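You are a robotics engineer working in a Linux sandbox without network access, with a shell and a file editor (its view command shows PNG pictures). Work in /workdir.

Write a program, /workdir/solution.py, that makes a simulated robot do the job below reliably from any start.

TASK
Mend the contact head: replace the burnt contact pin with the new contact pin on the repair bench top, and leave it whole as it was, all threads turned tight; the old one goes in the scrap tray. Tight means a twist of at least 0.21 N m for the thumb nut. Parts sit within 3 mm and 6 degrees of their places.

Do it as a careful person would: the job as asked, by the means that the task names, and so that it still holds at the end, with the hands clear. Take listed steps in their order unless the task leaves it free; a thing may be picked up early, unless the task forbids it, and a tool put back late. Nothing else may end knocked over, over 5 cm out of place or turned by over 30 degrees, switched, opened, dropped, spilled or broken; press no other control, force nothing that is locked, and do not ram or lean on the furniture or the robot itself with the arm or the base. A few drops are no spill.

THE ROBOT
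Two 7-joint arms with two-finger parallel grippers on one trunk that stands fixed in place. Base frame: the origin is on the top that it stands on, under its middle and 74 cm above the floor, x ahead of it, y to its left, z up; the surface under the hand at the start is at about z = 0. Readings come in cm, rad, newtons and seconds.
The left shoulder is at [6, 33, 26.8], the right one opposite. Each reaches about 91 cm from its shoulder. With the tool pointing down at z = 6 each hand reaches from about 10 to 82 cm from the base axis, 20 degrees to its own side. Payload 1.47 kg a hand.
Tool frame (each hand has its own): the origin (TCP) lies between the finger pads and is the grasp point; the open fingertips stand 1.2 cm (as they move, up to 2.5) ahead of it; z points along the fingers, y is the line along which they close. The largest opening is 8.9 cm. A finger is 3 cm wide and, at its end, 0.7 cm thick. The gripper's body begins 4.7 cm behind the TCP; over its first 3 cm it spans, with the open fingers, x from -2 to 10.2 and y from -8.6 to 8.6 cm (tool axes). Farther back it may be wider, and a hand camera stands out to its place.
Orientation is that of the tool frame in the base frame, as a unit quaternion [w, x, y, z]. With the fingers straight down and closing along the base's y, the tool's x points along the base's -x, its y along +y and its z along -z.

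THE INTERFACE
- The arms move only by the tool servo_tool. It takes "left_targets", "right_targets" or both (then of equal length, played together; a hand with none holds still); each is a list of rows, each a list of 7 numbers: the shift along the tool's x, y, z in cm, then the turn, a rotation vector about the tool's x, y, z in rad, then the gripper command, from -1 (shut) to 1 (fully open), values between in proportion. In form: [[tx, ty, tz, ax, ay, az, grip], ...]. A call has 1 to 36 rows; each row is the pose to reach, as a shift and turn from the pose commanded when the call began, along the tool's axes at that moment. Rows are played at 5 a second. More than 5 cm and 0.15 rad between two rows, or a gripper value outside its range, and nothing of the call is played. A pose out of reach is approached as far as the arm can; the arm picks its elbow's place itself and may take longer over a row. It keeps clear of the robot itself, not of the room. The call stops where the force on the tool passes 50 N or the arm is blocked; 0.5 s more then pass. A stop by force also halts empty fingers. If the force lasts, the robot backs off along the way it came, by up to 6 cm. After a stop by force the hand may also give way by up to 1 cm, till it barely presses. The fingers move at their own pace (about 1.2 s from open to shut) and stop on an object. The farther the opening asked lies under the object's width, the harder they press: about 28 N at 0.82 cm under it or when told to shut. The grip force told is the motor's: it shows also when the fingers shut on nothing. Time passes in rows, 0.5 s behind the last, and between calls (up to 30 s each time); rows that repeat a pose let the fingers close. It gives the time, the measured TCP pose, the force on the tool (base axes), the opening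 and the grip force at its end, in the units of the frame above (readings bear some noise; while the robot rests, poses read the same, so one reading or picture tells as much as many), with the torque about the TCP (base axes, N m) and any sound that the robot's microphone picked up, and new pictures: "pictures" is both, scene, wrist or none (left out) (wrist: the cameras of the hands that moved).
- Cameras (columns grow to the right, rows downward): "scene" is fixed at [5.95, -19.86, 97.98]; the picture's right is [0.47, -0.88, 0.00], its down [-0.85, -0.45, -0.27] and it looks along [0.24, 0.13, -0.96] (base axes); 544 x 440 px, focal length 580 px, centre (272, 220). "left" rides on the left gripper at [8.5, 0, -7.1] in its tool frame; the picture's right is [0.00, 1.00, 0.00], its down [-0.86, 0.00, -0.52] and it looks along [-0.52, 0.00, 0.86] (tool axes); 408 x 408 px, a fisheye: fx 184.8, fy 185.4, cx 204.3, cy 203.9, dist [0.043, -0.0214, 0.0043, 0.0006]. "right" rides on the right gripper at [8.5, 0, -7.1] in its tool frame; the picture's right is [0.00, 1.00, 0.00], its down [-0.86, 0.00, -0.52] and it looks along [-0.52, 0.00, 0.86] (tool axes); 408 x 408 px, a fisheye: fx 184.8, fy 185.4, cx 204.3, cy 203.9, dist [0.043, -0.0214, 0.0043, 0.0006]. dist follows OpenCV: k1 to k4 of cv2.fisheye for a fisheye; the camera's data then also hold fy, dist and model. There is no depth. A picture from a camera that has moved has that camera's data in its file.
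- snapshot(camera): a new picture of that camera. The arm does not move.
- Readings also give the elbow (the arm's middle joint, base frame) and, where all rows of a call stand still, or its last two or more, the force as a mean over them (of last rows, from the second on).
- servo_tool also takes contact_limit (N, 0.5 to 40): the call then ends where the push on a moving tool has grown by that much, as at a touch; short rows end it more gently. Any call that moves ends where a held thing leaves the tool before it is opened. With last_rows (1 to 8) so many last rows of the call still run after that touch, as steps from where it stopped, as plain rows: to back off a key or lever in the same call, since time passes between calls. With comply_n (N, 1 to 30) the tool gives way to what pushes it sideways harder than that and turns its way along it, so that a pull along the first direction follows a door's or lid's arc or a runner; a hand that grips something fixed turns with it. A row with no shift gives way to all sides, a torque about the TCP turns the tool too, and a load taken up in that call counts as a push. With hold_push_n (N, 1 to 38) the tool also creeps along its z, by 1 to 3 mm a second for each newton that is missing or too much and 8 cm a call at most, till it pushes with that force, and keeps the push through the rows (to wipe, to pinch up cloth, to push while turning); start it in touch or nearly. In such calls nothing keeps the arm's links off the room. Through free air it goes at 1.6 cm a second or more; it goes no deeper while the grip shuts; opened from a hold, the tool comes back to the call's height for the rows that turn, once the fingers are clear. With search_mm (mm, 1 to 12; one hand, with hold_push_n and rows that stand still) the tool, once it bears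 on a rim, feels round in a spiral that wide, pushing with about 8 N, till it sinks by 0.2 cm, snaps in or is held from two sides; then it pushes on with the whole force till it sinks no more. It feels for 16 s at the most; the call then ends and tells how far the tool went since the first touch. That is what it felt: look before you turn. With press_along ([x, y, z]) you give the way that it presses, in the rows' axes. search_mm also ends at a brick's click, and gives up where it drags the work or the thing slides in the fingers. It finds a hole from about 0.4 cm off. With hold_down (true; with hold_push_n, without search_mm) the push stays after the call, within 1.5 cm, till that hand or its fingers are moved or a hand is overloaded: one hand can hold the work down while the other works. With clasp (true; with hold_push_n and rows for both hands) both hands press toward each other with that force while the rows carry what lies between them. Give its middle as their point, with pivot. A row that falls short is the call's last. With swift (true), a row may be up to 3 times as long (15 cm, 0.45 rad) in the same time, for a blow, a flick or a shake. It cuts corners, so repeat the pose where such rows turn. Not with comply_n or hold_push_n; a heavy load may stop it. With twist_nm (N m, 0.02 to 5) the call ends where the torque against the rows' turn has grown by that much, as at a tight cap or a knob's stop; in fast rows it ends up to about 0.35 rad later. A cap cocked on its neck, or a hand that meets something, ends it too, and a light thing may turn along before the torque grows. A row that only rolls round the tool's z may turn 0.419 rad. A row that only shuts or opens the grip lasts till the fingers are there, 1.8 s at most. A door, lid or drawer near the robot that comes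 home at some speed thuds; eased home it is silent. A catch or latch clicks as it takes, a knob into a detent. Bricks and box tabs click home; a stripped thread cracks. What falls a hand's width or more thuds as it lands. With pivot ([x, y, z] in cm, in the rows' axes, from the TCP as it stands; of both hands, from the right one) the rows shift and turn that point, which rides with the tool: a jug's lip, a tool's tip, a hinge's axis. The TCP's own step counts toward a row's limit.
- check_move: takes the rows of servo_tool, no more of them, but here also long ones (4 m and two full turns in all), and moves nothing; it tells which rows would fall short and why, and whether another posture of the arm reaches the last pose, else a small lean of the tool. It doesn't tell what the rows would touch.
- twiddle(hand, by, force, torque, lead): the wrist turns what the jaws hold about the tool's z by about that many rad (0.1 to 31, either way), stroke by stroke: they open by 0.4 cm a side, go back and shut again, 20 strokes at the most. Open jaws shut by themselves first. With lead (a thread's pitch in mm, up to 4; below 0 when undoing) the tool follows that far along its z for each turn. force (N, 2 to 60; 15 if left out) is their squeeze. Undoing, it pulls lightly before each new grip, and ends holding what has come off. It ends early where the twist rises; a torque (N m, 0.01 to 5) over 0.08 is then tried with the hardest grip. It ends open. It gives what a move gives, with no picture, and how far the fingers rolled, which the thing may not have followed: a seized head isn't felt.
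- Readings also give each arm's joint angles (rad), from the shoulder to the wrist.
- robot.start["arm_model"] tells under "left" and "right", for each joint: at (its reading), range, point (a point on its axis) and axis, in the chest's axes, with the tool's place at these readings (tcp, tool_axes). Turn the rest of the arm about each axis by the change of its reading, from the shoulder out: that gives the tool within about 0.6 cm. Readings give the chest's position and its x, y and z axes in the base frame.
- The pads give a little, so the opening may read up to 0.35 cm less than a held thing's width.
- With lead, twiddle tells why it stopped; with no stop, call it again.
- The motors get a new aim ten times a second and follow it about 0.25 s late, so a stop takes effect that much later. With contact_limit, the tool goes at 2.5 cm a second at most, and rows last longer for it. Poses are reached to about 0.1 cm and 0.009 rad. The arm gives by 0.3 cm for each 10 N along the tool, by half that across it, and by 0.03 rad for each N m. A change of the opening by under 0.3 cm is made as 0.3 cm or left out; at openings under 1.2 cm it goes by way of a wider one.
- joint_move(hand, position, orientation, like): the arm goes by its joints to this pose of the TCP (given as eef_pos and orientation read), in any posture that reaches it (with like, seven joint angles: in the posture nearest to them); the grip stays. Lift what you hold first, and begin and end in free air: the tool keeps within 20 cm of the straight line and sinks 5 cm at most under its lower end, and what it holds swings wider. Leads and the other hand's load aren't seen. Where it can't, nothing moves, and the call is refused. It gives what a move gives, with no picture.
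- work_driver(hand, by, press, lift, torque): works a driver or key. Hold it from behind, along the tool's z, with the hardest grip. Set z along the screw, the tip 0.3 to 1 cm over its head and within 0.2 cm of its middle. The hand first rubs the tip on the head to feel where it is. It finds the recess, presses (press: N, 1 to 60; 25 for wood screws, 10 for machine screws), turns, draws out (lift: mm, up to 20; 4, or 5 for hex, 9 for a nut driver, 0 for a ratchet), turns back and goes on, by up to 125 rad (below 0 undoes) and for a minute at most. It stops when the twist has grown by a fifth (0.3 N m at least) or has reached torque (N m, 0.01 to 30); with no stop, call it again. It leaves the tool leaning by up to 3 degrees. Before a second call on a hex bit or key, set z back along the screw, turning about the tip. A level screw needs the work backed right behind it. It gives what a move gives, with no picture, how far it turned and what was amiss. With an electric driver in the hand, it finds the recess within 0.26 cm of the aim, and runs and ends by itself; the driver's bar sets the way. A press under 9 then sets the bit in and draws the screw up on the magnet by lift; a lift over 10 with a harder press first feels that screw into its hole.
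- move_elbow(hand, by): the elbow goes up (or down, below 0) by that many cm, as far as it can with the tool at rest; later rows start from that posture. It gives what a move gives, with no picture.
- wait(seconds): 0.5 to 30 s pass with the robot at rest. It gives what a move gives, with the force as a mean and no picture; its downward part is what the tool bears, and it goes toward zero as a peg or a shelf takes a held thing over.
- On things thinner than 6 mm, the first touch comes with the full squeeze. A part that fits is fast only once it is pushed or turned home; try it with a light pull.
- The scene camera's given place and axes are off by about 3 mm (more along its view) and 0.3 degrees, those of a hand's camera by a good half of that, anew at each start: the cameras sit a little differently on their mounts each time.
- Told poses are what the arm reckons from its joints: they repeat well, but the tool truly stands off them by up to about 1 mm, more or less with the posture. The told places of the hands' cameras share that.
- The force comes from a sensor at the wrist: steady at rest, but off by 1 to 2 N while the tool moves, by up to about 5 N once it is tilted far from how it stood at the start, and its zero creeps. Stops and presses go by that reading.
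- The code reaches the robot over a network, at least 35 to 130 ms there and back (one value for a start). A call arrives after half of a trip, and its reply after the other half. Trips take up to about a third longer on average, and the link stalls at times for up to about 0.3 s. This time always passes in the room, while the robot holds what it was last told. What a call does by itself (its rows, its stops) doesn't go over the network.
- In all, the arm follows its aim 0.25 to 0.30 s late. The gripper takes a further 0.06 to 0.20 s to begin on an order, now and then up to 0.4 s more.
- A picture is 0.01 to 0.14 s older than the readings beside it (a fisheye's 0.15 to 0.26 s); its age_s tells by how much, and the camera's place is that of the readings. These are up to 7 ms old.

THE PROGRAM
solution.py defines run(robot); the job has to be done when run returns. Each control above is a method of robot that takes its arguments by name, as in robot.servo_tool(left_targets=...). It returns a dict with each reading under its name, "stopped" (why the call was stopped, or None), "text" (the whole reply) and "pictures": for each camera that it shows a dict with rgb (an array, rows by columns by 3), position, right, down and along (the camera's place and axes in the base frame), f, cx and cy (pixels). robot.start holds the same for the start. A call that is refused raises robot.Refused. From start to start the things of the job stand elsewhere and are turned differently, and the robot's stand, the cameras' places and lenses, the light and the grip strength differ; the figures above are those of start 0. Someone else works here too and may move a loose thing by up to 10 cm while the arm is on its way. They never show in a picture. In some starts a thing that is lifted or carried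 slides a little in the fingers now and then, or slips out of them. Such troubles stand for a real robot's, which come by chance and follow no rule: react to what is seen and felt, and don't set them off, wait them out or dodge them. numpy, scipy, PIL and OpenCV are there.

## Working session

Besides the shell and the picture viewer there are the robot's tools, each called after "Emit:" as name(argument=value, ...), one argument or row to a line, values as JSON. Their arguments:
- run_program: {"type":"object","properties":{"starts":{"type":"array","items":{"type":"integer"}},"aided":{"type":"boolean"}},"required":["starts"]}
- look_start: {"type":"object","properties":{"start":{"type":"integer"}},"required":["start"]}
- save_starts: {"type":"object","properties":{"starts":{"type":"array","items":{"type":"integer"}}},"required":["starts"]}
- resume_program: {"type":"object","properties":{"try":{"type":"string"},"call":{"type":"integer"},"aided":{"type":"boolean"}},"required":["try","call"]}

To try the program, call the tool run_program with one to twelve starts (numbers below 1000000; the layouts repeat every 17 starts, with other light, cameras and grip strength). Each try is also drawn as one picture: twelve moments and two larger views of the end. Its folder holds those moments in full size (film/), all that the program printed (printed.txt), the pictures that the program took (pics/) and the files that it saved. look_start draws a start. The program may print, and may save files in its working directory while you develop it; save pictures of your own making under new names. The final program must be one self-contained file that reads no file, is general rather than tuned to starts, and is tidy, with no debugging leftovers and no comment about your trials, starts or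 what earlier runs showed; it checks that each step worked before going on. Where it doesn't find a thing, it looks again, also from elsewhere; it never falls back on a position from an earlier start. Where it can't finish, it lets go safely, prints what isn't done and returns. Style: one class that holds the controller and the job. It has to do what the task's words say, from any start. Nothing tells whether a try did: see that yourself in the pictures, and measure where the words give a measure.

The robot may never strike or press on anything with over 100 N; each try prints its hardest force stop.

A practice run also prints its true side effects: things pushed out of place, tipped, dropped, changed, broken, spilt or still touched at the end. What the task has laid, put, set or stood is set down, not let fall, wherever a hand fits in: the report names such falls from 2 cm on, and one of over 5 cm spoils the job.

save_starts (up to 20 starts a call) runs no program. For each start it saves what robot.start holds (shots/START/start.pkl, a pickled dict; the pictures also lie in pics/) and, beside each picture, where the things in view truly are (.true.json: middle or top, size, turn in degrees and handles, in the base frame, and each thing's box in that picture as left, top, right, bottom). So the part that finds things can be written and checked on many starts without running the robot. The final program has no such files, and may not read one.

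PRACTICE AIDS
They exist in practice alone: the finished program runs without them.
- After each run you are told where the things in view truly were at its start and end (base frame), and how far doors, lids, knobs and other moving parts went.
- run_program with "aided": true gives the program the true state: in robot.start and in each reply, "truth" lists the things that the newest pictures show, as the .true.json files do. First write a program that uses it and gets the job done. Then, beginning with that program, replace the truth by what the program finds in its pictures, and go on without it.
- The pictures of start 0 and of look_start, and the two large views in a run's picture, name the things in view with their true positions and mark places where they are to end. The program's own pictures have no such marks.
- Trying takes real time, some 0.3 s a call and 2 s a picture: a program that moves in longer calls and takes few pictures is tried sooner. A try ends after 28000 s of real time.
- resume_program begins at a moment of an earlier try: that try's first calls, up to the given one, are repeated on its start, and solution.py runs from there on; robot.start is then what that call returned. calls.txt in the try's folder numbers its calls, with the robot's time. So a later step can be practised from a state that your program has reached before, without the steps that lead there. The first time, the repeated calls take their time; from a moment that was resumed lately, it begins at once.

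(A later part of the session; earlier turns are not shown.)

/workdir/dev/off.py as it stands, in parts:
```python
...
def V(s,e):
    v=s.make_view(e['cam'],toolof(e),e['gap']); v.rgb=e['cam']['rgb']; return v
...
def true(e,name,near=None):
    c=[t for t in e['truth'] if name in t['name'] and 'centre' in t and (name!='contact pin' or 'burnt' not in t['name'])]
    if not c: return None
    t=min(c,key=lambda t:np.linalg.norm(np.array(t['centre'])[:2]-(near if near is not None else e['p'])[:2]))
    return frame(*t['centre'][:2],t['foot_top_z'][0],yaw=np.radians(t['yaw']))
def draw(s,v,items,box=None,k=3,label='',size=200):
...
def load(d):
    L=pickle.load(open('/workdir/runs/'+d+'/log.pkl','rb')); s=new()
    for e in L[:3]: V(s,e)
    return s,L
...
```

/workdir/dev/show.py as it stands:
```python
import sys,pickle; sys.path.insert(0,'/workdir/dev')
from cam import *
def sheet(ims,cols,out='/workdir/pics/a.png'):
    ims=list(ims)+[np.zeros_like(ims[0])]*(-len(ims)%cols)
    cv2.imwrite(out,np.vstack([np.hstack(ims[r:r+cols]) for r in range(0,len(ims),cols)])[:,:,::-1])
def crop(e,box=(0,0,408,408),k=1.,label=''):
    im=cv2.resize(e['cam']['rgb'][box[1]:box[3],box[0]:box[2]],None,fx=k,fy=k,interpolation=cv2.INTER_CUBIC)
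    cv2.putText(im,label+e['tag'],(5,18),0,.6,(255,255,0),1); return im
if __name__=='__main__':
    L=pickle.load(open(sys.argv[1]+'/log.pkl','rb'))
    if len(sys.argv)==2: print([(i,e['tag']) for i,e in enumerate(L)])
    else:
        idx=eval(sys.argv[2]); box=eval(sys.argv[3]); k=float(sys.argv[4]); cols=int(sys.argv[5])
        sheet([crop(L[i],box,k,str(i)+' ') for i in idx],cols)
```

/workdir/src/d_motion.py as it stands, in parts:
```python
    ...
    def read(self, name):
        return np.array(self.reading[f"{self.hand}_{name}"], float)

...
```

```bash
cd /workdir && cat src/g_job.py dev/tail.py dev/off.py
```

```text
    # ------------------------------------------------------------------ the thumb nuts

    def stroke_range(self, nut):
        """The widest run of wrist angles through which the hand can turn on a nut."""
        pose = self.head.pose @ nut.seat
        radius, azimuth, _ = self.polar(pose)
        limit = WRIST_RANGE if radius > 18 else 2.0
        assembly = [thing for thing in self.things if thing.seated or thing is self.head]
        runs = [[]]
        for wrist in np.linspace(-limit, limit, 19):
            if self.rooms(self.hand_points(hand_pose(pose[:2, 3], 10.0, azimuth + wrist), loaded=False), assembly).min() > 0.5:
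                runs[-1].append(wrist)
            else:
                runs.append([])
        run = max(runs, key=len)
        if len(run) < 4:
            raise RuntimeError("there is no room to turn a nut")
        return run[0], run[-1]

    def stroke_start(self, nut, end):
        """The heading at one end of the strokes on a nut, as a list of one."""
        return [self.polar(self.head.pose @ nut.seat)[1] + self.stroke_range(nut)[end]]

    def stroke(self, nut, wrist, squeeze=0.8, **options):
        """Grip the nut and turn it, following its thread, till the wrist is at the angle; True if a twist stopped that."""
        start = self.wrist()
        self.gap = PARTS["nut"].width - squeeze
        rise = (wrist - start) / (2 * np.pi) * PITCH * (nut.turns > 0 or wrist > start)
        self.roll(wrist - start, rise + 0.03 * (wrist > start), **options)
        if not self.grips(nut):
            raise InterruptedError("the jaws missed the nut")
        nut.turns += (self.wrist() - start) / (2 * np.pi)
        self.note(self.head, self.head.pose)
        return "torque" in (self.reading["stopped"] or "")

    def swing_back(self, nut, wrist):
        """Open the jaws, turn the hand without the nut, and centre it on the stud again."""
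        self.gap = PARTS["nut"].width + 1.1
        self.roll(wrist - self.wrist())
        goal = self.grasp(nut, yaw_of(self.aim)).tool
        if apart(goal, self.aim)[0] > 0.05:
            self.move(goal)

    def comes_off(self, rest):
        """Pull lightly on the gripped nut; rest is the upward force of the open hand."""
        start = self.tool[2, 3]
        for _ in range(12):
            if self.read("ft_force")[2] < rest - 3.0:
                return False
            if self.tool[2, 3] > start + 0.45:
                return True
            self.lift(0.08, hold=2)
        return False

    def unscrew(self, nut):
        """Turn a nut off its thread; it ends in the jaws, just over its place."""
        self.reach_round(nut, lambda _: self.stroke_start(nut, 0))
        first, last = self.stroke_range(nut)
        for _ in range(int(2 * np.pi * 2 * THREAD_TURNS / (last - first))):
            rest = self.read("ft_force")[2]
            self.stroke(nut, last)
            if nut.turns > THREAD_TURNS - 1:
                self.clasp(nut, self.grasp(nut, yaw_of(self.aim)))
                if self.comes_off(rest):
                    return
            self.swing_back(nut, first)
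        raise InterruptedError("the nut does not come off")

    def screw_on(self, nut):
        """Run a held nut down its thread, then turn it with the hardest grip till it takes the twist and the pads slide."""
        nut.turns = THREAD_TURNS
        self.insert(nut, STUD_TOP, nut.seat[2, 3] + THREAD_TURNS * PITCH + 0.05, lambda: self.stroke_start(nut, 1))
        first, last = self.stroke_range(nut)
        end = max(first, last - 3.0)
        for _ in range(int(2 * np.pi * 2 * THREAD_TURNS / (last - first))):
            self.swing_back(nut, last)
            if self.stroke(nut, first, twist_nm=0.1):
                if nut.turns > 2.0:
                    raise InterruptedError("the nut binds on its thread")
                self.swing_back(nut, last)
                if self.stroke(nut, (last + end) / 2, squeeze=3.0, step=0.1, twist_nm=TWIST):
                    self.roll(end - self.wrist(), step=0.1)
                    self.set_gap(PARTS["nut"].width + 1.3)
                    nut.turns = 0.0
                    self.rise_clear()
                    self.note(self.head, self.head.pose)
                    self.confirm(self.head)
                    return
        nut.turns = THREAD_TURNS - 2
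        raise InterruptedError("the nut does not get tight")

    # ------------------------------------------------------------------ the job

    def carry(self, part, take, put):
        """Take a part and put it somewhere; when something goes wrong, get clear, find the part and begin again."""
        for attempt in range(8):
            try:
                if attempt:
                    if not self.held:
                        self.set_gap(PARTS[part.name].width + 1.5)
                    self.rise_clear()
                    if part.lost:
                        self.seek(part)
                take(part)
                put(part)
                return
            except InterruptedError as trouble:
                print(f"{trouble}; trying again")
        if not (put == self.scrap and self.in_tray(part)):
            raise RuntimeError(f"the {part.name} cannot be handled")

    def inspect(self, parts):
        """What the pictures show to be wrong with the finished head."""
        views = self.look_round(self.head.pose[:2, 3], 17.0, (-1.6, 0.0, 1.6))
        if not views or not self.sight(self.head, views):
            return ["check the head"]
        faults = [f"seat the {part.name}" for part in parts if not self.shows_seated(views, part)]
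        return faults + ["fit three sound pins"] * int(self.pin_colours(views).min() < 0.3)

    def mend(self):
        new_pin = self.survey()
        nuts = [self.add("nut", frame(x, 0, 7.4), seated=True) for x in (-STUD_X, STUD_X)]
        clamp = self.add("clamp bar", frame(0, 0, 6.6), seated=True)
        guide = self.add("guide bar", frame(0, 0, 5.6), seated=True)
        burnt = self.add("burnt pin", new_pin.seat, seated=True)
        self.note(self.head, self.head.pose)
        steps = [(f"take off the {part.name}", part, self.take, self.park) for part in (*nuts, clamp, guide)]
        steps += [("put the burnt pin in the tray", burnt, self.take, self.scrap)]
        steps += [(f"fit the {part.name}", part, self.take_squarely, self.refit) for part in (new_pin, guide, clamp)]
        steps += [("screw the nut tight", nut, self.take_squarely, self.screw_on) for nut in nuts]
        for index, (_, part, take, put) in enumerate(steps):
            self.undone = [step[0] for step in steps[index:]]
            self.carry(part, take, put)
        self.undone = ["check the head"]
        self.undone = self.inspect([clamp, *nuts])

    def withdraw(self):
        """Set down whatever is held, on free bench or else right below, and take the hand clear."""
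        try:
            if self.held:
                self.park(self.held)
        except (RuntimeError, InterruptedError):
            part, self.held = self.held, None
            if part:
                self.lift(-self.aim[2, 3], step=0.3, contact_limit=3)
        self.set_gap(min(FULL_GAP, self.read("finger_gap") + 1.3))
        self.lift(max(0.5, 20.0 - self.aim[2, 3]))

    def run(self):
        try:
            self.mend()
        except (RuntimeError, InterruptedError, self.robot.Refused) as trouble:
            print(f"stopped: {trouble}")
        self.withdraw()
        print("not done: " + "; ".join(self.undone) if self.undone else "the contact head is mended")


def run(robot):
    ContactHeadRepair(robot).run()


# ---- development logging
import pickle, traceback, re, time as _time
DROPS=__DROPS__
def _p6(T):
    import warnings; warnings.simplefilter('ignore')
    return '[%.2f %.2f %.2f|yaw %.1f tilt %.1f]'%(*T[:3,3],np.degrees(yaw_of(T)),np.degrees(np.arccos(np.clip(T[2,2],-1,1))))
class _Spy:
    def __init__(s,robot):
        s._r=robot; s.start=robot.start; s.Refused=robot.Refused; s.f=open('trace.txt','w'); s.log=[]; s.job=None; s.n=0; s.last=robot.start; s.tag=[]; s.seen={}
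        s.rng=np.random.default_rng(int(np.asarray(robot.start['pictures']['scene']['rgb']).sum())+DROPS[2] if DROPS else 0)
        s.plan={int(k):s.rng.uniform(*DROPS[3]) for k in s.rng.choice(DROPS[0],DROPS[1],replace=False)} if DROPS else {}
        s.step=-1; s.checks=0; s.w('plan',s.plan)
    def w(s,*a): s.f.write('  '*len(s.tag)+' '.join(map(str,a))+'\n'); s.f.flush()
    def sabotage(s,kw):
        j=s.job
        if not(j.held and s.step in s.plan): return None
        key=j.hand+'_targets'; rows=kw[key]; last=np.zeros(3)
        for i,r in enumerate(rows):
            s.plan[s.step]-=np.linalg.norm(np.array(r[:3])-last); last=np.array(r[:3])
            if s.plan[s.step]<0:
                del s.plan[s.step]; g=2*(PARTS[j.held.name].width+1.0)/FULL_GAP-1
                new=rows[:i]+[[*r[:6],g] for r in rows[i:i+4]]
                o=dict(s._r.servo_tool(**{key:new})); s.w('   INJECTED DROP',j.held.name); print('injected drop',j.held.name,'step',s.step,o[j.hand+'_eef_pos'])
                o['stopped']='the held thing left the tool'; return o
    def __getattr__(s,name):
        def call(**kw):
            o=s.sabotage(kw) if name=='servo_tool' else None
            if o is None: o=getattr(s._r,name)(**kw)
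            s.n+=1; h=s.job.hand
            if name=='snapshot':
                t=o.get('truth',[]); t=t['things'] if isinstance(t,dict) else t; l=s.last; j=s.job
                s.log.append(dict(tag='/'.join(s.tag[-2:]),cam=o['pictures'][kw['camera']],truth=t,hand=h,p=l[h+'_eef_pos'],q=l[h+'_orientation'],gap=l[h+'_finger_gap'],mount=j.mount.copy(),call=s.n,held=j.held and j.held.name,grip=j.held and j.held.grip,things=[(x.name,x.pose,x.seated,x.seat) for x in j.things]))
                s.w('#%d PIC %d'%(s.n,len(s.log)-1))
                for x in t:
                    if 'centre' in x:
                        k=(x['name'],); v=(x['centre'],x['yaw'] if 'bar' in x['name'] or 'body' in x['name'] or 'nut' in x['name'] else 0,x['tilt'])
                        old=s.seen.setdefault(k,[])
                        if not any(np.abs(np.array(v[0])-u[0]).max()<.15 and abs(v[1]-u[1])<1.5 and abs(v[2]-u[2])<1.5 for u in old[-4:]):
                            old.append(v); s.w('   TRUE',x['name'],*v,x['foot_top_z'])
            elif name=='check_move':
                s.checks+=1
                if 'every row' not in o['text']: s.w('#%d'%s.n,name,re.sub(r'row \d+(, \d+)* \(','(',o.get('text',''))[26:170])
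            elif h+'_eef_pos' in o:
                s.last=o
                if name!='wait' or s.tag[-1:]!=['look']:
                    s.w('#%d %.0f'%(s.n,o['clock']),name[:5],len(kw.get(h+'_targets',[])),o[h+'_eef_pos'],'F',o[h+'_ft_force'],'Tz',o[h+'_wrist_torque'][2],'gap',o[h+'_finger_gap'],o[h+'_grasp_force'],'J7 %.2f'%o[h+'_joint angles'][6],re.sub(r'stopped in|; the commanded.*|the force on the tool ','',o['stopped'] or ''),*[(k,v) for k,v in o.items() if not k.startswith(('left','right','chest','truth','pict','text','clock','stopped'))])
            return o
        return call
def _wrap(spy,name,show):
    f=getattr(ContactHeadRepair,name)
    def g(self,*a,**k):
        if name=='carry': spy.step+=1
        if show: spy.w('>',name,*[x.name for x in a if isinstance(x,SimpleNamespace) and hasattr(x,'name')])
        spy.tag.append(name)
        try: r=f(self,*a,**k)
        except (InterruptedError,RuntimeError) as e:
            if not hasattr(e,'told'): e.told=1; spy.w('!!',e)
            raise
        finally: spy.tag.pop()
        if name=='fit' and not {'locate','see_load'}&set(spy.tag): spy.w('  fit',a[1],_p6(r[0]),'%.2f'%r[1],*(['mount',self.mount[:3].round(3),np.degrees(self.mount[3:]).round(2)] if len(a)>5 else []))
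        if name=='locate': spy.w('  located',None if r is None else _p6(r))
        if name=='choose_grasp': spy.w('  grasp',np.round(r.style,2),'heading %.0f cost %.1f'%(np.degrees(yaw_of(r.tool)),r.cost),r.square,'awk %.1f'%self.awkwardness(r.tool,(a[0],)))
        if name=='see_load': spy.w('  grip',_p6(self.held.grip@frame(rx=np.pi)))
        if name in('pin_colours','comes_off'): spy.w('  =',name,np.round(np.asarray(r,float),3))
        if name=='stroke': spy.w('  turns %.2f'%a[0].turns)
        return r
    setattr(ContactHeadRepair,name,g)
def run(robot):
    spy=_Spy(robot); job=spy.job=ContactHeadRepair(spy); t0=_time.time()
    for n in 'look fit locate choose_grasp see_load pin_colours stroke comes_off'.split(): _wrap(spy,n,False)
    for n in 'survey carry seek reach_round draw_off park scrap line_up insert unscrew screw_on refit inspect withdraw'.split(): _wrap(spy,n,True)
    try: job.run()
    except Exception: print(traceback.format_exc()[-900:])
    finally:
        pickle.dump(spy.log,open('log.pkl','wb')); print('calls',spy.n,'checks',spy.checks,'pics',len(spy.log),'clock',spy.last['clock'],'real',round(_time.time()-t0))
        if job.bench_map is not None: pickle.dump(vars(job.bench_map),open('map.pkl','wb'))
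"offline helpers"
import sys,pickle,glob,json,time; sys.path.insert(0,'/workdir/dev')
from show import sheet
src=''.join(open(f).read() for f in sorted(glob.glob('/workdir/src/*.py'))); exec(compile(src,'sol','exec'))
np.set_printoptions(precision=3,suppress=True,linewidth=200)
def new():
    s=ContactHeadRepair.__new__(ContactHeadRepair); s.mount=np.zeros(6); s.tints={}; s.things=[]; s.tray=s.head=s.bench_map=s.held=None; s.hand='right'; s.mishaps=[]; return s
def toolof(e):
    T=np.eye(4); q=e['q']; T[:3,:3]=Rotation.from_quat([*q[1:],q[0]]).as_matrix(); T[:3,3]=e['p']; return T
def V(s,e):
    v=s.make_view(e['cam'],toolof(e),e['gap']); v.rgb=e['cam']['rgb']; return v
def P6(T): return np.r_[T[:3,3],np.degrees(Rotation.from_matrix(T[:3,:3]).as_euler('xyz'))]
def true(e,name,near=None):
    c=[t for t in e['truth'] if name in t['name'] and 'centre' in t and (name!='contact pin' or 'burnt' not in t['name'])]
    if not c: return None
    t=min(c,key=lambda t:np.linalg.norm(np.array(t['centre'])[:2]-(near if near is not None else e['p'])[:2]))
    return frame(*t['centre'][:2],t['foot_top_z'][0],yaw=np.radians(t['yaw']))
def draw(s,v,items,box=None,k=3,label='',size=200):
    if box is None:
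        c=s.project(v,placed(items[0][1],[0,0,1])); x0,y0=np.clip((c-size/2).astype(int),0,np.array(v.mask.shape[::-1])-size); box=(x0,y0,x0+size,y0+size)
    im=v.rgb.copy(); im[v.mask==0,2]=np.minimum(255,im[v.mask==0,2].astype(int)+50)
    im=cv2.resize(im[box[1]:box[3],box[0]:box[2]],None,fx=k,fy=k,interpolation=cv2.INTER_CUBIC)
    for name,T in items:
        m=s.match_edges(v,SHAPES[name],T,1.5); uv=s.project(v,placed(T,m.points)); e=((uv-m.pixels)*m.normals).sum(1)
        for p,w,r in zip(uv,m.weight,e): cv2.circle(im,tuple((((p-box[:2]+.5)*k-.5)*4).round().astype(int)),4,(0,255,255) if w>.25 and abs(r)<.8 else (255,0,0),-1,cv2.LINE_AA,2)
    cv2.putText(im,label,(5,18),0,.6,(255,255,0),1); return im

def load(d):
    L=pickle.load(open('/workdir/runs/'+d+'/log.pkl','rb')); s=new()
    for e in L[:3]: V(s,e)
    return s,L
def state(s,L,i):
    "restore the things as the program knew them at picture i"
    e=L[i]; s.mount=e['mount']; s.things=[]; s.hand='right'
    for x in e['things']:
        t=s.add(x[0],seated=x[2]); t.pose=x[1]
        if len(x)>3: t.seat=x[3]
    s.head,s.tray=s.things[:2]
def remap(s,L):
    state(s,L,7); s.map_bench([V(s,e) for e in L[:7]])
def chatty(s):
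    f=s.fit
    def fit(views,name,pose,slack,*a):
        r=f(views,name,pose,slack,*a)
        if name!='head': print('   ',P6(pose).round(1),'->',P6(r[0]).round(2),'loose' if slack[3] else 'level','sup %.2f like %.2f %.2f'%(r[1],*s.likeness(views,name,np.array([pose,r[0]]))))
        return r
    s.fit=fit
```

```bash
cd /workdir && for s in 17 19 28 18; do echo "=== $s"; awk '/> carry new pin/{p=1} /> carry guide/{if(p){exit}} p' runs/022_start$s/trace.txt | cut -c1-200 | tail -42; done
```

```text
=== 17
          fit head [26.14 -17.97 -0.03|yaw 135.0 tilt 0.0] 0.92
        #309 453 servo 1 [27.93, -19.78, 12.0] F [-0.7, -0.3, -1.1] Tz -0.01 gap 1.2 24.9 J7 -1.78 
          #311 PIC 45
             TRUE contact pin [27.5, -19.4, 10.0] 0 0 [6.9, 13.1]
          grip [-0.58 0.05 6.49|yaw -0.0 tilt 0.2]
          fit head [26.13 -17.98 -0.00|yaw 135.0 tilt 0.0] 0.92
        #312 455 servo 1 [27.84, -19.69, 11.95] F [-0.7, -0.1, -0.9] Tz -0.01 gap 1.2 24.3 J7 -1.77 
          #314 PIC 46
          grip [-0.58 0.05 6.49|yaw -0.0 tilt 0.2]
          fit head [26.12 -17.97 -0.03|yaw 135.0 tilt 0.0] 0.95
      #315 460 servo 19 [27.89, -19.7, 10.09] F [-0.7, 0.0, 0.1] Tz -0.01 gap 1.2 24.7 J7 -1.77  row 16 (right hand): changed by as much as was asked
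      #316 461 servo 6 [27.9, -19.7, 10.09] F [-1.1, -0.2, 0.1] Tz -0.01 gap 1.2 24.9 J7 -1.77  row 3 (right hand): changed by as much as was asked
      #317 463 servo 7 [27.83, -19.72, 12.18] F [-0.7, -0.2, -1.0] Tz -0.02 gap 1.2 25.2 J7 -1.77 
      > line_up new pin
          #319 PIC 47
             TRUE contact pin [27.4, -19.3, 10.2] 0 0 [7.1, 13.3]
          grip [-0.58 0.05 6.49|yaw -0.0 tilt 0.2]
          fit head [26.14 -17.98 -0.00|yaw 135.0 tilt 0.0] 0.93
        #320 465 servo 2 [27.33, -19.36, 12.02] F [-0.5, -0.2, -0.8] Tz -0.01 gap 1.2 25.1 J7 -1.76 
          #322 PIC 48
             TRUE contact pin [26.0, -17.8, 6.3] 0 2 [3.2, 9.5]
             TRUE contact pin [26.9, -18.9, 10.0] 0 0 [6.9, 13.1]
          grip [-0.47 0.07 6.49|yaw 0.0 tilt 0.2]
          fit head [26.13 -17.98 -0.04|yaw 135.0 tilt 0.0] 0.91
        #323 467 servo 1 [27.44, -19.47, 12.0] F [-0.7, 0.0, -0.9] Tz -0.02 gap 1.2 24.2 J7 -1.76 
          #325 PIC 49
             TRUE contact pin [24.0, -15.9, 6.3] 0 0 [3.2, 9.4]
             TRUE contact pin [26.0, -17.9, 6.3] 0 0 [3.2, 9.4]
          grip [-0.40 0.21 6.49|yaw 0.0 tilt 0.2]
          fit head [26.11 -17.97 -0.02|yaw 134.9 tilt 0.0] 0.93
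        #326 469 servo 1 [27.33, -19.57, 11.97] F [-0.6, 0.2, -0.7] Tz -0.01 gap 1.2 25.1 J7 -1.76 
          #328 PIC 50
             TRUE contact pin [26.9, -19.1, 10.0] 0 0 [6.9, 13.1]
          grip [-0.40 0.21 6.49|yaw 0.0 tilt 0.2]
          fit head [26.14 -17.98 -0.01|yaw 134.9 tilt 0.0] 0.95
      #329 474 servo 19 [27.39, -19.52, 10.08] F [-0.6, -0.2, 0.1] Tz -0.01 gap 1.2 25.0 J7 -1.76  row 16 (right hand): changed by as much as was asked
      #330 476 servo 3 [27.4, -19.52, 10.08] F [-0.8, 0.0, -0.2] Tz -0.01 gap 2.48 0.1 J7 -1.77 
    #331 477 servo 2 [27.33, -19.57, 13.49] F [-0.4, 0.0, -0.2] Tz -0.02 gap 2.48 0.1 J7 -1.76 
      #333 PIC 51
         TRUE contact pin [27.0, -19.1, 8.1] 0 0 [5.0, 11.2]
      fit head [26.13 -17.97 -0.02|yaw 135.0 tilt 0.0] 0.95
      fit new pin [27.93 -19.98 3.18|yaw 135.0 tilt 0.0] 0.40
=== 19
          grip [-0.80 0.01 7.09|yaw -0.0 tilt 0.0]
          fit head [20.70 14.01 -0.00|yaw 89.9 tilt 0.0] 0.93
      #248 415 servo 19 [20.78, 10.43, 10.73] F [0.5, -1.2, 0.2] Tz 0.0 gap 1.21 24.6 J7 -0.67  row 15 (left hand): changed by as much as was asked
      #249 416 servo 6 [20.78, 10.43, 10.73] F [0.2, -0.7, 0.5] Tz 0.0 gap 1.21 25.2 J7 -0.67  row 3 (left hand): changed by as much as was asked
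      #250 418 servo 7 [20.74, 10.41, 12.78] F [0.1, -0.4, 0.3] Tz 0.0 gap 1.21 24.7 J7 -0.67 
      > line_up new pin
          #252 PIC 30
          grip [-1.08 0.01 7.38|yaw -0.0 tilt 0.0]
          fit head [20.69 14.00 -0.01|yaw 89.9 tilt 0.0] 0.95
        #253 421 servo 1 [20.64, 10.06, 12.85] F [0.4, -0.6, -0.2] Tz -0.01 gap 1.21 25.1 J7 -0.66 
          #255 PIC 31
             TRUE contact pin [20.7, 10.0, 10.2] 0 0 [7.1, 13.3]
          grip [-1.05 0.05 7.38|yaw -0.0 tilt 0.0]
          fit head [20.68 14.00 -0.00|yaw 89.9 tilt 0.0] 0.94
        #256 423 servo 1 [20.72, 10.08, 12.9] F [0.3, 0.3, -0.3] Tz -0.01 gap 1.21 25.4 J7 -0.66 
          #258 PIC 32
             TRUE contact pin [20.8, 16.8, 6.3] 0 0 [3.2, 9.4]
             TRUE contact pin [20.8, 14.0, 6.3] 0 0 [3.2, 9.4]
          grip [-1.05 0.05 7.38|yaw -0.0 tilt 0.0]
          fit head [20.69 14.01 -0.01|yaw 89.9 tilt 0.0] 0.92
        #259 425 servo 1 [20.71, 10.08, 12.87] F [0.2, 0.2, -0.2] Tz -0.01 gap 1.21 24.8 J7 -0.66 
          #261 PIC 33
          grip [-0.95 0.04 7.74|yaw -0.0 tilt 0.0]
          fit head [20.70 14.01 -0.00|yaw 89.9 tilt 0.0] 0.93
        #262 427 servo 1 [20.72, 10.11, 13.22] F [0.6, -0.8, -0.2] Tz 0.0 gap 1.21 24.7 J7 -0.66 
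          #264 PIC 34
             TRUE contact pin [20.8, 10.1, 10.6] 0 0 [7.5, 13.7]
          grip [-1.28 0.04 7.74|yaw -0.0 tilt 0.0]
          fit head [20.69 13.99 0.01|yaw 89.9 tilt 0.0] 0.93
        #265 430 servo 1 [20.75, 9.84, 13.28] F [0.4, -0.3, -0.6] Tz 0.01 gap 1.21 24.5 J7 -0.66 
          #267 PIC 35
             TRUE contact pin [20.8, 9.8, 10.6] 0 0 [7.5, 13.7]
          grip [-1.37 0.02 7.74|yaw -0.0 tilt 0.0]
          fit head [20.71 14.00 -0.01|yaw 90.0 tilt 0.0] 0.94
        #268 432 servo 1 [20.72, 9.72, 13.22] F [-0.1, -0.2, -0.2] Tz 0.0 gap 1.21 25.0 J7 -0.65 
      #269 436 servo 19 [20.73, 9.67, 10.72] F [0.6, -0.8, 0.7] Tz 0.0 gap 1.21 25.3 J7 -0.65  row 19 (left hand): changed by as much as was asked
      #270 438 servo 3 [20.73, 9.67, 10.71] F [0.6, -0.6, 0.5] Tz -0.01 gap 2.48 0.1 J7 -0.65 
    #271 439 servo 2 [20.65, 9.69, 13.53] F [0.3, -0.4, 0.1] Tz -0.01 gap 2.48 0.1 J7 -0.65 
      #273 PIC 36
         TRUE contact pin [20.8, 9.6, 8.1] 0 0 [5.0, 11.2]
      fit head [20.70 13.99 -0.00|yaw 90.0 tilt 0.0] 0.96
      fit new pin [20.80 11.15 3.21|yaw 89.9 tilt 0.0] 0.40
=== 28
        #250 405 servo 2 [20.47, -12.43, 12.23] F [0.1, -0.2, -0.5] Tz 0.01 gap 1.2 24.4 J7 -1.42 
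          #252 PIC 30
             TRUE contact pin [20.1, -12.1, 10.0] 0 1 [6.9, 13.1]
          grip [-0.73 0.26 6.73|yaw -0.0 tilt 0.0]
          fit head [19.19 -10.83 -0.02|yaw 134.9 tilt 0.0] 0.94
      #253 410 servo 19 [20.51, -12.39, 10.34] F [-0.1, 0.4, 0.3] Tz 0.01 gap 1.2 24.0 J7 -1.42  row 16 (right hand): changed by as much as was asked
      #254 411 servo 6 [20.52, -12.38, 10.34] F [-0.3, -0.1, 0.8] Tz 0.01 gap 1.2 24.7 J7 -1.42  row 3 (right hand): changed by as much as was asked
      #255 414 servo 7 [20.48, -12.44, 12.47] F [0.1, -0.2, -0.5] Tz 0.0 gap 1.2 24.9 J7 -1.42 
      > line_up new pin
          #257 PIC 31
             TRUE contact pin [20.1, -12.2, 10.2] 0 1 [7.1, 13.3]
          grip [-0.91 0.29 6.73|yaw -0.0 tilt 0.0]
          fit head [19.17 -10.85 -0.01|yaw 134.9 tilt 0.0] 0.94
        #258 416 servo 1 [20.14, -12.35, 12.19] F [0.2, 0.3, -0.6] Tz 0.0 gap 1.2 24.6 J7 -1.41 
          #260 PIC 32
             TRUE contact pin [19.1, -10.8, 6.3] 0 0 [3.2, 9.4]
             TRUE contact pin [19.8, -12.1, 10.0] 0 0 [6.9, 13.1]
          grip [-0.76 0.29 6.73|yaw -0.0 tilt 0.0]
          fit head [19.16 -10.84 -0.03|yaw 134.9 tilt 0.0] 0.92
        #261 418 servo 1 [20.24, -12.46, 12.19] F [0.0, 0.2, -0.4] Tz 0.0 gap 1.2 24.8 J7 -1.42 
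          #263 PIC 33
             TRUE contact pin [17.1, -8.8, 6.3] 0 0 [3.2, 9.4]
          grip [-0.47 0.28 6.73|yaw -0.0 tilt 0.0]
          fit head [19.19 -10.85 -0.03|yaw 134.9 tilt 0.0] 0.90
        #264 420 servo 1 [20.56, -12.67, 12.28] F [-0.3, 0.2, -0.7] Tz 0.01 gap 1.2 24.3 J7 -1.43 
          #266 PIC 34
             TRUE contact pin [20.2, -12.4, 10.0] 0 0 [6.9, 13.1]
          grip [-0.34 0.28 7.25|yaw -0.0 tilt 0.0]
          fit head [19.17 -10.85 -0.01|yaw 134.9 tilt 0.0] 0.95
        #267 422 servo 2 [20.56, -12.74, 12.74] F [-0.2, 0.5, -0.3] Tz 0.01 gap 1.2 24.6 J7 -1.43 
          #269 PIC 35
             TRUE contact pin [20.2, -12.5, 10.5] 0 1 [7.4, 13.6]
          grip [-0.31 0.35 7.25|yaw -0.0 tilt 0.0]
          fit head [19.17 -10.86 -0.04|yaw 134.9 tilt 0.0] 0.91
      #270 428 servo 19 [20.65, -12.63, 10.34] F [-0.2, -0.1, 0.7] Tz 0.01 gap 1.2 24.6 J7 -1.43  row 19 (right hand): changed by as much as was asked
      #271 430 servo 3 [20.68, -12.74, 10.34] F [-0.1, 0.5, 0.5] Tz 0.01 gap 2.49 0.1 J7 -1.43 
    #272 431 servo 2 [20.63, -12.72, 13.46] F [0.4, 0.0, 0.0] Tz 0.01 gap 2.49 0.1 J7 -1.43 
      #274 PIC 36
         TRUE contact pin [19.1, -10.8, 6.3] 0 0 [3.2, 9.4]
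         TRUE contact pin [20.3, -12.4, 8.1] 0 0 [5.0, 11.2]
      fit head [19.20 -10.84 -0.03|yaw 135.0 tilt 0.0] 0.93
      fit new pin [21.20 -13.09 3.25|yaw 135.0 tilt 0.0] 0.56
=== 18
          fit head [25.67 -17.84 -0.01|yaw 134.8 tilt 0.0] 0.89
      #362 528 servo 19 [27.89, -19.89, 10.22] F [0.0, 0.1, -0.6] Tz 0.0 gap 1.2 24.7 J7 1.15  row 9 (right hand): changed by as much as was asked
      #363 529 servo 12 [27.89, -19.89, 10.22] F [-0.6, -0.1, -0.1] Tz -0.01 gap 1.2 24.4 J7 1.15  row 3 (right hand): changed by as much as was asked
      #364 530 servo 5 [27.88, -19.98, 11.42] F [-0.8, 0.2, -1.0] Tz -0.01 gap 1.2 24.8 J7 1.15 
      > line_up new pin
          #366 PIC 46
          grip [-0.29 0.16 5.74|yaw -0.0 tilt 0.1]
          fit head [25.69 -17.83 -0.01|yaw 134.8 tilt 0.0] 0.87
        #367 532 servo 1 [28.04, -20.06, 11.27] F [-0.5, -0.4, -0.9] Tz -0.01 gap 1.2 24.5 J7 1.14 
          #369 PIC 47
             TRUE contact pin [28.3, -20.3, 9.2] 0 0 [6.1, 12.3]
          grip [-0.19 0.16 5.74|yaw 0.0 tilt 0.1]
          fit head [25.69 -17.83 -0.02|yaw 134.8 tilt 0.0] 0.88
        #370 534 servo 1 [28.0, -19.96, 11.25] F [-0.6, -0.1, -1.1] Tz -0.01 gap 1.2 24.9 J7 1.14 
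          #372 PIC 48
          grip [-0.40 0.20 6.50|yaw 0.0 tilt 0.1]
          fit head [25.69 -17.83 -0.01|yaw 134.8 tilt 0.0] 0.87
        #373 537 servo 2 [28.12, -20.06, 11.94] F [-0.6, -0.1, -1.2] Tz -0.01 gap 1.2 24.8 J7 1.13 
          #375 PIC 49
             TRUE contact pin [28.4, -20.3, 9.9] 0 0 [6.8, 13.0]
          grip [-0.73 0.31 6.81|yaw 0.0 tilt 0.1]
          fit head [25.70 -17.83 -0.02|yaw 134.9 tilt 0.0] 0.93
        #376 539 servo 1 [28.54, -20.16, 12.32] F [-0.3, -0.1, -1.2] Tz -0.01 gap 1.2 24.2 J7 1.13 
          #378 PIC 50
             TRUE contact pin [23.8, -15.9, 6.3] 0 0 [3.2, 9.4]
             TRUE contact pin [25.8, -17.9, 6.3] 0 0 [3.2, 9.4]
             TRUE contact pin [28.8, -20.4, 10.2] 0 0 [7.1, 13.3]
          grip [-0.69 0.35 7.11|yaw 0.0 tilt 0.1]
          fit head [25.69 -17.85 -0.02|yaw 134.8 tilt 0.0] 0.88
        #379 541 servo 1 [28.54, -20.17, 12.61] F [-0.4, -0.4, -0.8] Tz 0.0 gap 1.2 24.5 J7 1.13 
          #381 PIC 51
             TRUE contact pin [28.8, -20.4, 10.5] 0 0 [7.4, 13.6]
          grip [-0.54 0.34 7.11|yaw 0.0 tilt 0.1]
          fit head [25.69 -17.84 -0.01|yaw 134.8 tilt 0.0] 0.87
        #382 543 servo 1 [28.4, -20.09, 12.59] F [-0.3, -0.1, -1.0] Tz 0.0 gap 1.2 24.5 J7 1.14 
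      #383 547 servo 19 [28.38, -20.07, 10.21] F [-0.2, -0.1, 0.2] Tz 0.0 gap 1.2 24.4 J7 1.14  row 19 (right hand): changed by as much as was asked
      #384 549 servo 3 [28.38, -20.07, 10.21] F [-0.3, -0.1, -0.3] Tz 0.0 gap 2.48 0.1 J7 1.14 
    #385 550 servo 2 [28.39, -20.07, 13.5] F [-0.6, -0.3, -0.3] Tz 0.0 gap 2.48 0.1 J7 1.13 
      #387 PIC 52
         TRUE contact pin [28.7, -20.3, 8.1] 0 0 [5.0, 11.2]
      fit head [25.70 -17.86 0.00|yaw 134.8 tilt 0.0] 0.89
      fit new pin [27.85 -19.65 3.24|yaw 134.8 tilt 0.0] 0.52
```

```bash
cd /workdir && for s in 25 29; do echo "=== $s"; head -60 runs/022_start$s/trace.txt | cut -c1-200 ; done
```

```text
=== 25
plan {}
> survey
    fit head [15.21 9.44 0.15|yaw 90.0 tilt 0.0] 0.97
  #1 3 servo 1 [38.79, -5.25, 32.02] F [0.2, 0.2, 0.0] Tz 0.0 gap 8.88 0.0 J7 -2.45 
  #2 6 servo 10 [25.16, -16.71, 57.95] F [0.1, 0.4, 0.1] Tz -0.01 gap 8.88 0.1 J7 -2.43 
  #3 7 servo 2 [41.72, 44.96, 31.97] F [0.2, -0.2, 0.0] Tz -0.01 gap 8.88 0.0 J7 2.71 
  #4 8 servo 4 [29.63, 40.91, 32.01] F [0.3, 0.2, 0.7] Tz 0.01 gap 8.88 0.0 J7 2.25 
  #7 12 servo 15 [15.16, 9.46, 32.1] F [0.5, 0.1, -0.1] Tz 0.0 gap 8.88 0.0 J7 1.63 
  #8 13 servo 1 [15.21, 9.44, 32.08] F [0.4, 0.5, 0.2] Tz 0.01 gap 8.88 0.0 J7 1.63 
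    #10 PIC 0
       TRUE contact pin [15.8, 11.8, 6.3] 0 0 [3.2, 9.4]
       TRUE contact pin [15.8, 9.0, 6.3] 0 0 [3.2, 9.4]
       TRUE contact pin [23.5, -22.7, 3.1] 0 0 [0.0, 6.2]
       TRUE guide bar [15.8, 9.0, 6.1] -90.0 0 [5.6, 6.6]
       TRUE clamp bar [15.8, 9.0, 7.0] -90.0 0 [6.6, 7.4]
       TRUE thumb nut [15.8, 16.6, 8.1] -90.0 0 [7.4, 8.9]
       TRUE thumb nut [15.8, 1.4, 8.1] -90.0 0 [7.4, 8.9]
       TRUE burnt contact pin [15.8, 6.2, 6.3] 0 0 [3.2, 9.4]
       TRUE contact head body [15.8, 9.0, 4.6] -90.0 0 [0.0, 9.2]
       TRUE scrap tray [26.8, 30.0, 1.3] 0 0 [0.0, 2.5]
       TRUE leaflet [52.1, 1.2, 13.3] 0 0 [0.0, 26.5]
  #13 19 servo 18 [15.25, 9.44, 32.07] F [0.1, 0.1, 0.3] Tz 0.0 gap 8.88 0.1 J7 -0.16 
  #14 19 servo 1 [15.25, 9.44, 32.07] F [0.2, 0.4, 0.0] Tz 0.0 gap 8.88 0.0 J7 -0.16 
    #16 PIC 1
  #19 25 servo 18 [15.2, 9.48, 31.96] F [0.4, -0.1, 0.2] Tz 0.0 gap 8.88 0.1 J7 -1.99 
  #20 26 servo 1 [15.23, 9.48, 31.98] F [0.1, -0.1, -0.2] Tz 0.0 gap 8.88 0.0 J7 -1.99 
    #22 PIC 2
    fit head [15.87 9.02 -0.35|yaw 90.0 tilt 0.0] 0.48
    fit head [15.87 8.99 -0.36|yaw 90.1 tilt 0.0] 0.48
  > seek head
    #24 30 servo 6 [15.2, 9.4, 16.98] F [0.5, 0.1, 0.1] Tz 0.01 gap 8.88 0.1 J7 -2.10 
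      #26 PIC 3
    #29 34 servo 13 [15.25, 9.4, 17.02] F [0.8, 0.0, -0.1] Tz 0.0 gap 8.88 0.0 J7 -0.78 
    #30 35 servo 1 [15.25, 9.39, 17.01] F [0.8, 0.0, 0.1] Tz 0.01 gap 8.88 0.1 J7 -0.78 
      #32 PIC 4
    #35 40 servo 14 [15.22, 9.43, 16.98] F [0.1, 0.1, 0.0] Tz 0.01 gap 8.88 0.1 J7 0.59 
    #36 41 servo 1 [15.22, 9.43, 16.99] F [0.1, -0.2, -0.1] Tz 0.01 gap 8.88 0.1 J7 0.59 
      #38 PIC 5
    #41 45 servo 13 [15.17, 9.47, 17.08] F [0.3, -0.1, 0.2] Tz 0.01 gap 8.88 0.1 J7 1.89 
    #42 46 servo 1 [15.19, 9.47, 17.04] F [0.5, 0.0, -0.1] Tz 0.01 gap 8.88 0.0 J7 1.89 
      #44 PIC 6
      fit head [15.86 9.04 -0.12|yaw 90.3 tilt 0.0] 0.47
    #46 50 servo 6 [15.25, 9.46, 32.03] F [0.3, 0.2, -0.2] Tz -0.01 gap 8.88 0.1 J7 1.92 
      #48 PIC 7
    #51 55 servo 13 [15.23, 9.43, 31.93] F [0.5, 0.1, 0.5] Tz 0.01 gap 8.88 0.1 J7 0.64 
    #52 56 servo 1 [15.23, 9.42, 32.05] F [0.4, -0.1, -0.1] Tz 0.0 gap 8.88 0.1 J7 0.64 
      #54 PIC 8
    #57 60 servo 14 [15.21, 9.38, 31.99] F [0.1, -0.3, -0.2] Tz 0.02 gap 8.88 0.0 J7 -0.69 
    #58 61 servo 1 [15.21, 9.38, 31.98] F [0.3, 0.1, -0.3] Tz 0.01 gap 8.88 0.1 J7 -0.69 
      #60 PIC 9
    #63 66 servo 13 [15.27, 9.51, 31.95] F [0.4, 0.1, 0.2] Tz 0.0 gap 8.88 0.1 J7 -1.96 
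    #64 66 servo 1 [15.25, 9.5, 31.95] F [0.4, 0.0, 0.0] Tz 0.0 gap 8.88 0.2 J7 -1.96 
      #66 PIC 10
      fit head [15.85 8.96 -0.43|yaw 90.5 tilt 0.0] 0.47
    #69 72 servo 7 [15.3, -8.57, 32.03] F [0.8, 0.1, 0.1] Tz 0.01 gap 8.88 0.1 J7 -2.23 
    #70 73 servo 1 [15.27, -8.59, 32.0] F [0.6, -0.1, 0.4] Tz 0.01 gap 8.88 0.0 J7 -2.23 
      #72 PIC 11
    #75 77 servo 13 [15.2, -8.59, 32.07] F [0.3, 0.7, -0.3] Tz 0.01 gap 8.88 0.0 J7 -0.72 
    #76 78 servo 1 [15.17, -8.62, 32.07] F [0.4, 0.3, 0.2] Tz 0.01 gap 8.88 0.1 J7 -0.72 
      #78 PIC 12
=== 29
plan {}
> survey
    fit head [26.06 -17.95 0.17|yaw 134.7 tilt 0.0] 0.97
  #1 2 servo 1 [46.24, -2.69, 34.08] F [0.0, 0.1, 0.1] Tz 0.0 gap 8.87 0.1 J7 -2.39 
  #2 5 servo 11 [24.64, 16.49, 58.05] F [0.3, -0.5, 0.5] Tz -0.02 gap 8.87 0.1 J7 -2.46 
  #3 6 servo 1 [37.0, -45.0, 34.01] F [0.0, -0.1, 0.0] Tz 0.0 gap 8.87 0.0 J7 2.51 
  #4 7 servo 3 [29.3, -41.94, 31.94] F [-0.1, 0.4, 0.4] Tz 0.0 gap 8.87 0.1 J7 2.12 
  #7 10 servo 11 [26.05, -17.95, 32.06] F [0.0, -0.1, 0.0] Tz 0.0 gap 8.87 0.0 J7 1.66 
  #8 11 servo 1 [26.15, -17.94, 32.05] F [-0.1, 0.1, 0.3] Tz 0.0 gap 8.87 0.0 J7 1.66 
    #10 PIC 0
       TRUE contact pin [24.0, -15.8, 6.3] 0 0 [3.2, 9.4]
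       TRUE contact pin [26.0, -17.8, 6.3] 0 0 [3.2, 9.4]
       TRUE contact pin [38.8, -24.2, 3.1] 0 0 [0.0, 6.2]
       TRUE guide bar [26.0, -17.8, 6.1] -45.0 0 [5.6, 6.6]
       TRUE clamp bar [26.0, -17.8, 7.0] -45.0 0 [6.6, 7.4]
       TRUE thumb nut [20.6, -12.4, 8.1] -45.0 0 [7.4, 8.9]
       TRUE thumb nut [31.4, -23.2, 8.1] -45.0 0 [7.4, 8.9]
       TRUE burnt contact pin [28.0, -19.8, 6.3] 0 0 [3.2, 9.4]
       TRUE contact head body [26.0, -17.8, 4.6] -45.0 0 [0.0, 9.2]
       TRUE leaflet [46.7, 0.9, 13.3] 0 0 [0.0, 26.5]
       TRUE scrap tray [19.0, 4.8, 1.3] 0 0 [0.0, 2.5]
  #13 17 servo 18 [26.11, -18.0, 32.04] F [-0.3, -0.1, 0.1] Tz -0.01 gap 8.87 0.1 J7 -0.12 
  #14 18 servo 1 [26.11, -18.0, 32.04] F [-0.2, -0.2, 0.3] Tz -0.01 gap 8.87 0.0 J7 -0.13 
    #16 PIC 1
  #19 23 servo 18 [26.11, -17.93, 32.0] F [0.0, 0.4, -0.1] Tz 0.0 gap 8.87 0.0 J7 -1.96 
  #20 24 servo 1 [26.1, -17.92, 31.99] F [0.0, 0.4, 0.1] Tz 0.0 gap 8.87 0.1 J7 -1.96 
    #22 PIC 2
    fit head [25.73 -17.73 -0.02|yaw 135.3 tilt 0.0] 0.45
    fit head [25.70 -17.71 0.05|yaw 135.3 tilt 0.0] 0.47
  > seek head
    #24 28 servo 6 [26.08, -17.96, 16.96] F [-0.4, 0.1, -0.1] Tz 0.0 gap 8.87 0.1 J7 -2.09 
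      #26 PIC 3
    #29 33 servo 13 [26.09, -17.93, 17.0] F [-0.3, 0.5, 0.2] Tz 0.0 gap 8.87 0.1 J7 -0.76 
    #30 34 servo 1 [26.09, -17.93, 17.01] F [-0.3, 0.4, 0.2] Tz 0.0 gap 8.87 0.0 J7 -0.77 
      #32 PIC 4
    #35 39 servo 14 [26.03, -17.97, 16.98] F [0.2, 0.2, 0.1] Tz 0.0 gap 8.87 0.1 J7 0.60 
    #36 40 servo 1 [26.01, -17.99, 16.99] F [0.2, 0.3, 0.2] Tz 0.0 gap 8.87 0.1 J7 0.59 
      #38 PIC 5
    #41 44 servo 13 [26.01, -17.96, 17.06] F [0.0, 0.0, -0.2] Tz 0.01 gap 8.87 0.1 J7 1.92 
    #42 45 servo 1 [26.0, -17.97, 17.04] F [0.1, 0.1, 0.2] Tz 0.01 gap 8.87 0.1 J7 1.92 
      #44 PIC 6
      fit head [25.99 -17.71 -0.10|yaw 134.7 tilt 0.0] 0.41
    #46 49 servo 6 [26.04, -18.05, 32.02] F [-0.2, 0.2, 0.1] Tz -0.01 gap 8.87 0.0 J7 1.93 
      #48 PIC 7
    #51 54 servo 13 [26.08, -17.97, 31.97] F [-0.4, 0.4, 0.2] Tz 0.01 gap 8.87 0.1 J7 0.66 
    #52 55 servo 1 [26.07, -17.97, 31.97] F [-0.5, 0.3, 0.1] Tz 0.01 gap 8.87 0.0 J7 0.66 
      #54 PIC 8
    #57 60 servo 14 [26.09, -17.95, 32.01] F [-0.2, -0.1, -0.2] Tz -0.01 gap 8.87 0.0 J7 -0.67 
    #58 61 servo 1 [26.09, -17.96, 32.01] F [-0.1, 0.0, -0.1] Tz -0.01 gap 8.87 0.0 J7 -0.67 
      #60 PIC 9
    #63 66 servo 13 [26.05, -17.95, 31.96] F [-0.1, 0.2, -0.3] Tz 0.0 gap 8.87 0.0 J7 -1.94 
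    #64 66 servo 1 [26.05, -17.94, 31.97] F [-0.1, 0.3, -0.4] Tz 0.0 gap 8.87 0.1 J7 -1.94 
      #66 PIC 10
      fit head [26.00 -17.74 -0.47|yaw 135.0 tilt 0.0] 0.44
    #69 72 servo 8 [27.71, -36.23, 31.98] F [-0.1, 0.4, -0.1] Tz 0.0 gap 8.87 0.2 J7 -1.67 
    #70 73 servo 1 [27.77, -36.19, 32.05] F [0.0, 0.4, -0.2] Tz 0.0 gap 8.87 0.0 J7 -1.66 
      #72 PIC 11
    #75 77 servo 13 [27.8, -36.19, 32.02] F [0.0, 0.2, -0.2] Tz 0.0 gap 8.87 0.1 J7 -0.48 
    #76 78 servo 1 [27.8, -36.2, 32.03] F [0.0, 0.2, -0.1] Tz 0.0 gap 8.87 0.0 J7 -0.48 
      #78 PIC 12
```

```bash
cd /workdir && cat > dev/g1.py <<'EOF'
exec(open('/workdir/dev/off.py').read())
ims=[]
for r in ('022_start25','022_start29'):
    s,L=load(r); print(r,s.tints)
    for i in (0,3):
        e=L[i]; v=V(s,e); T=true(L[0],'head body')
        ims.append(draw(s,v,[('head',T)],box=(0,0,408,408),k=2,label=r))
sheet(ims,2)
EOF
python3 dev/g1.py; cat dev/show.py
```

```text
022_start25 {'right': [array([-0.05 , -0.155], dtype=float32), array([-0.047, -0.154], dtype=float32), array([-0.049, -0.158], dtype=float32)]}
022_start29 {'right': [array([-0.11 , -0.065], dtype=float32), array([-0.108, -0.062], dtype=float32), array([-0.11 , -0.063], dtype=float32)]}
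import sys,pickle; sys.path.insert(0,'/workdir/dev')
from cam import *
def sheet(ims,cols,out='/workdir/pics/a.png'):
    ims=list(ims)+[np.zeros_like(ims[0])]*(-len(ims)%cols)
    cv2.imwrite(out,np.vstack([np.hstack(ims[r:r+cols]) for r in range(0,len(ims),cols)])[:,:,::-1])
def crop(e,box=(0,0,408,408),k=1.,label=''):
    im=cv2.resize(e['cam']['rgb'][box[1]:box[3],box[0]:box[2]],None,fx=k,fy=k,interpolation=cv2.INTER_CUBIC)
    cv2.putText(im,label+e['tag'],(5,18),0,.6,(255,255,0),1); return im
if __name__=='__main__':
    L=pickle.load(open(sys.argv[1]+'/log.pkl','rb'))
    if len(sys.argv)==2: print([(i,e['tag']) for i,e in enumerate(L)])
    else:
        idx=eval(sys.argv[2]); box=eval(sys.argv[3]); k=float(sys.argv[4]); cols=int(sys.argv[5])
        sheet([crop(L[i],box,k,str(i)+' ') for i in idx],cols)
```

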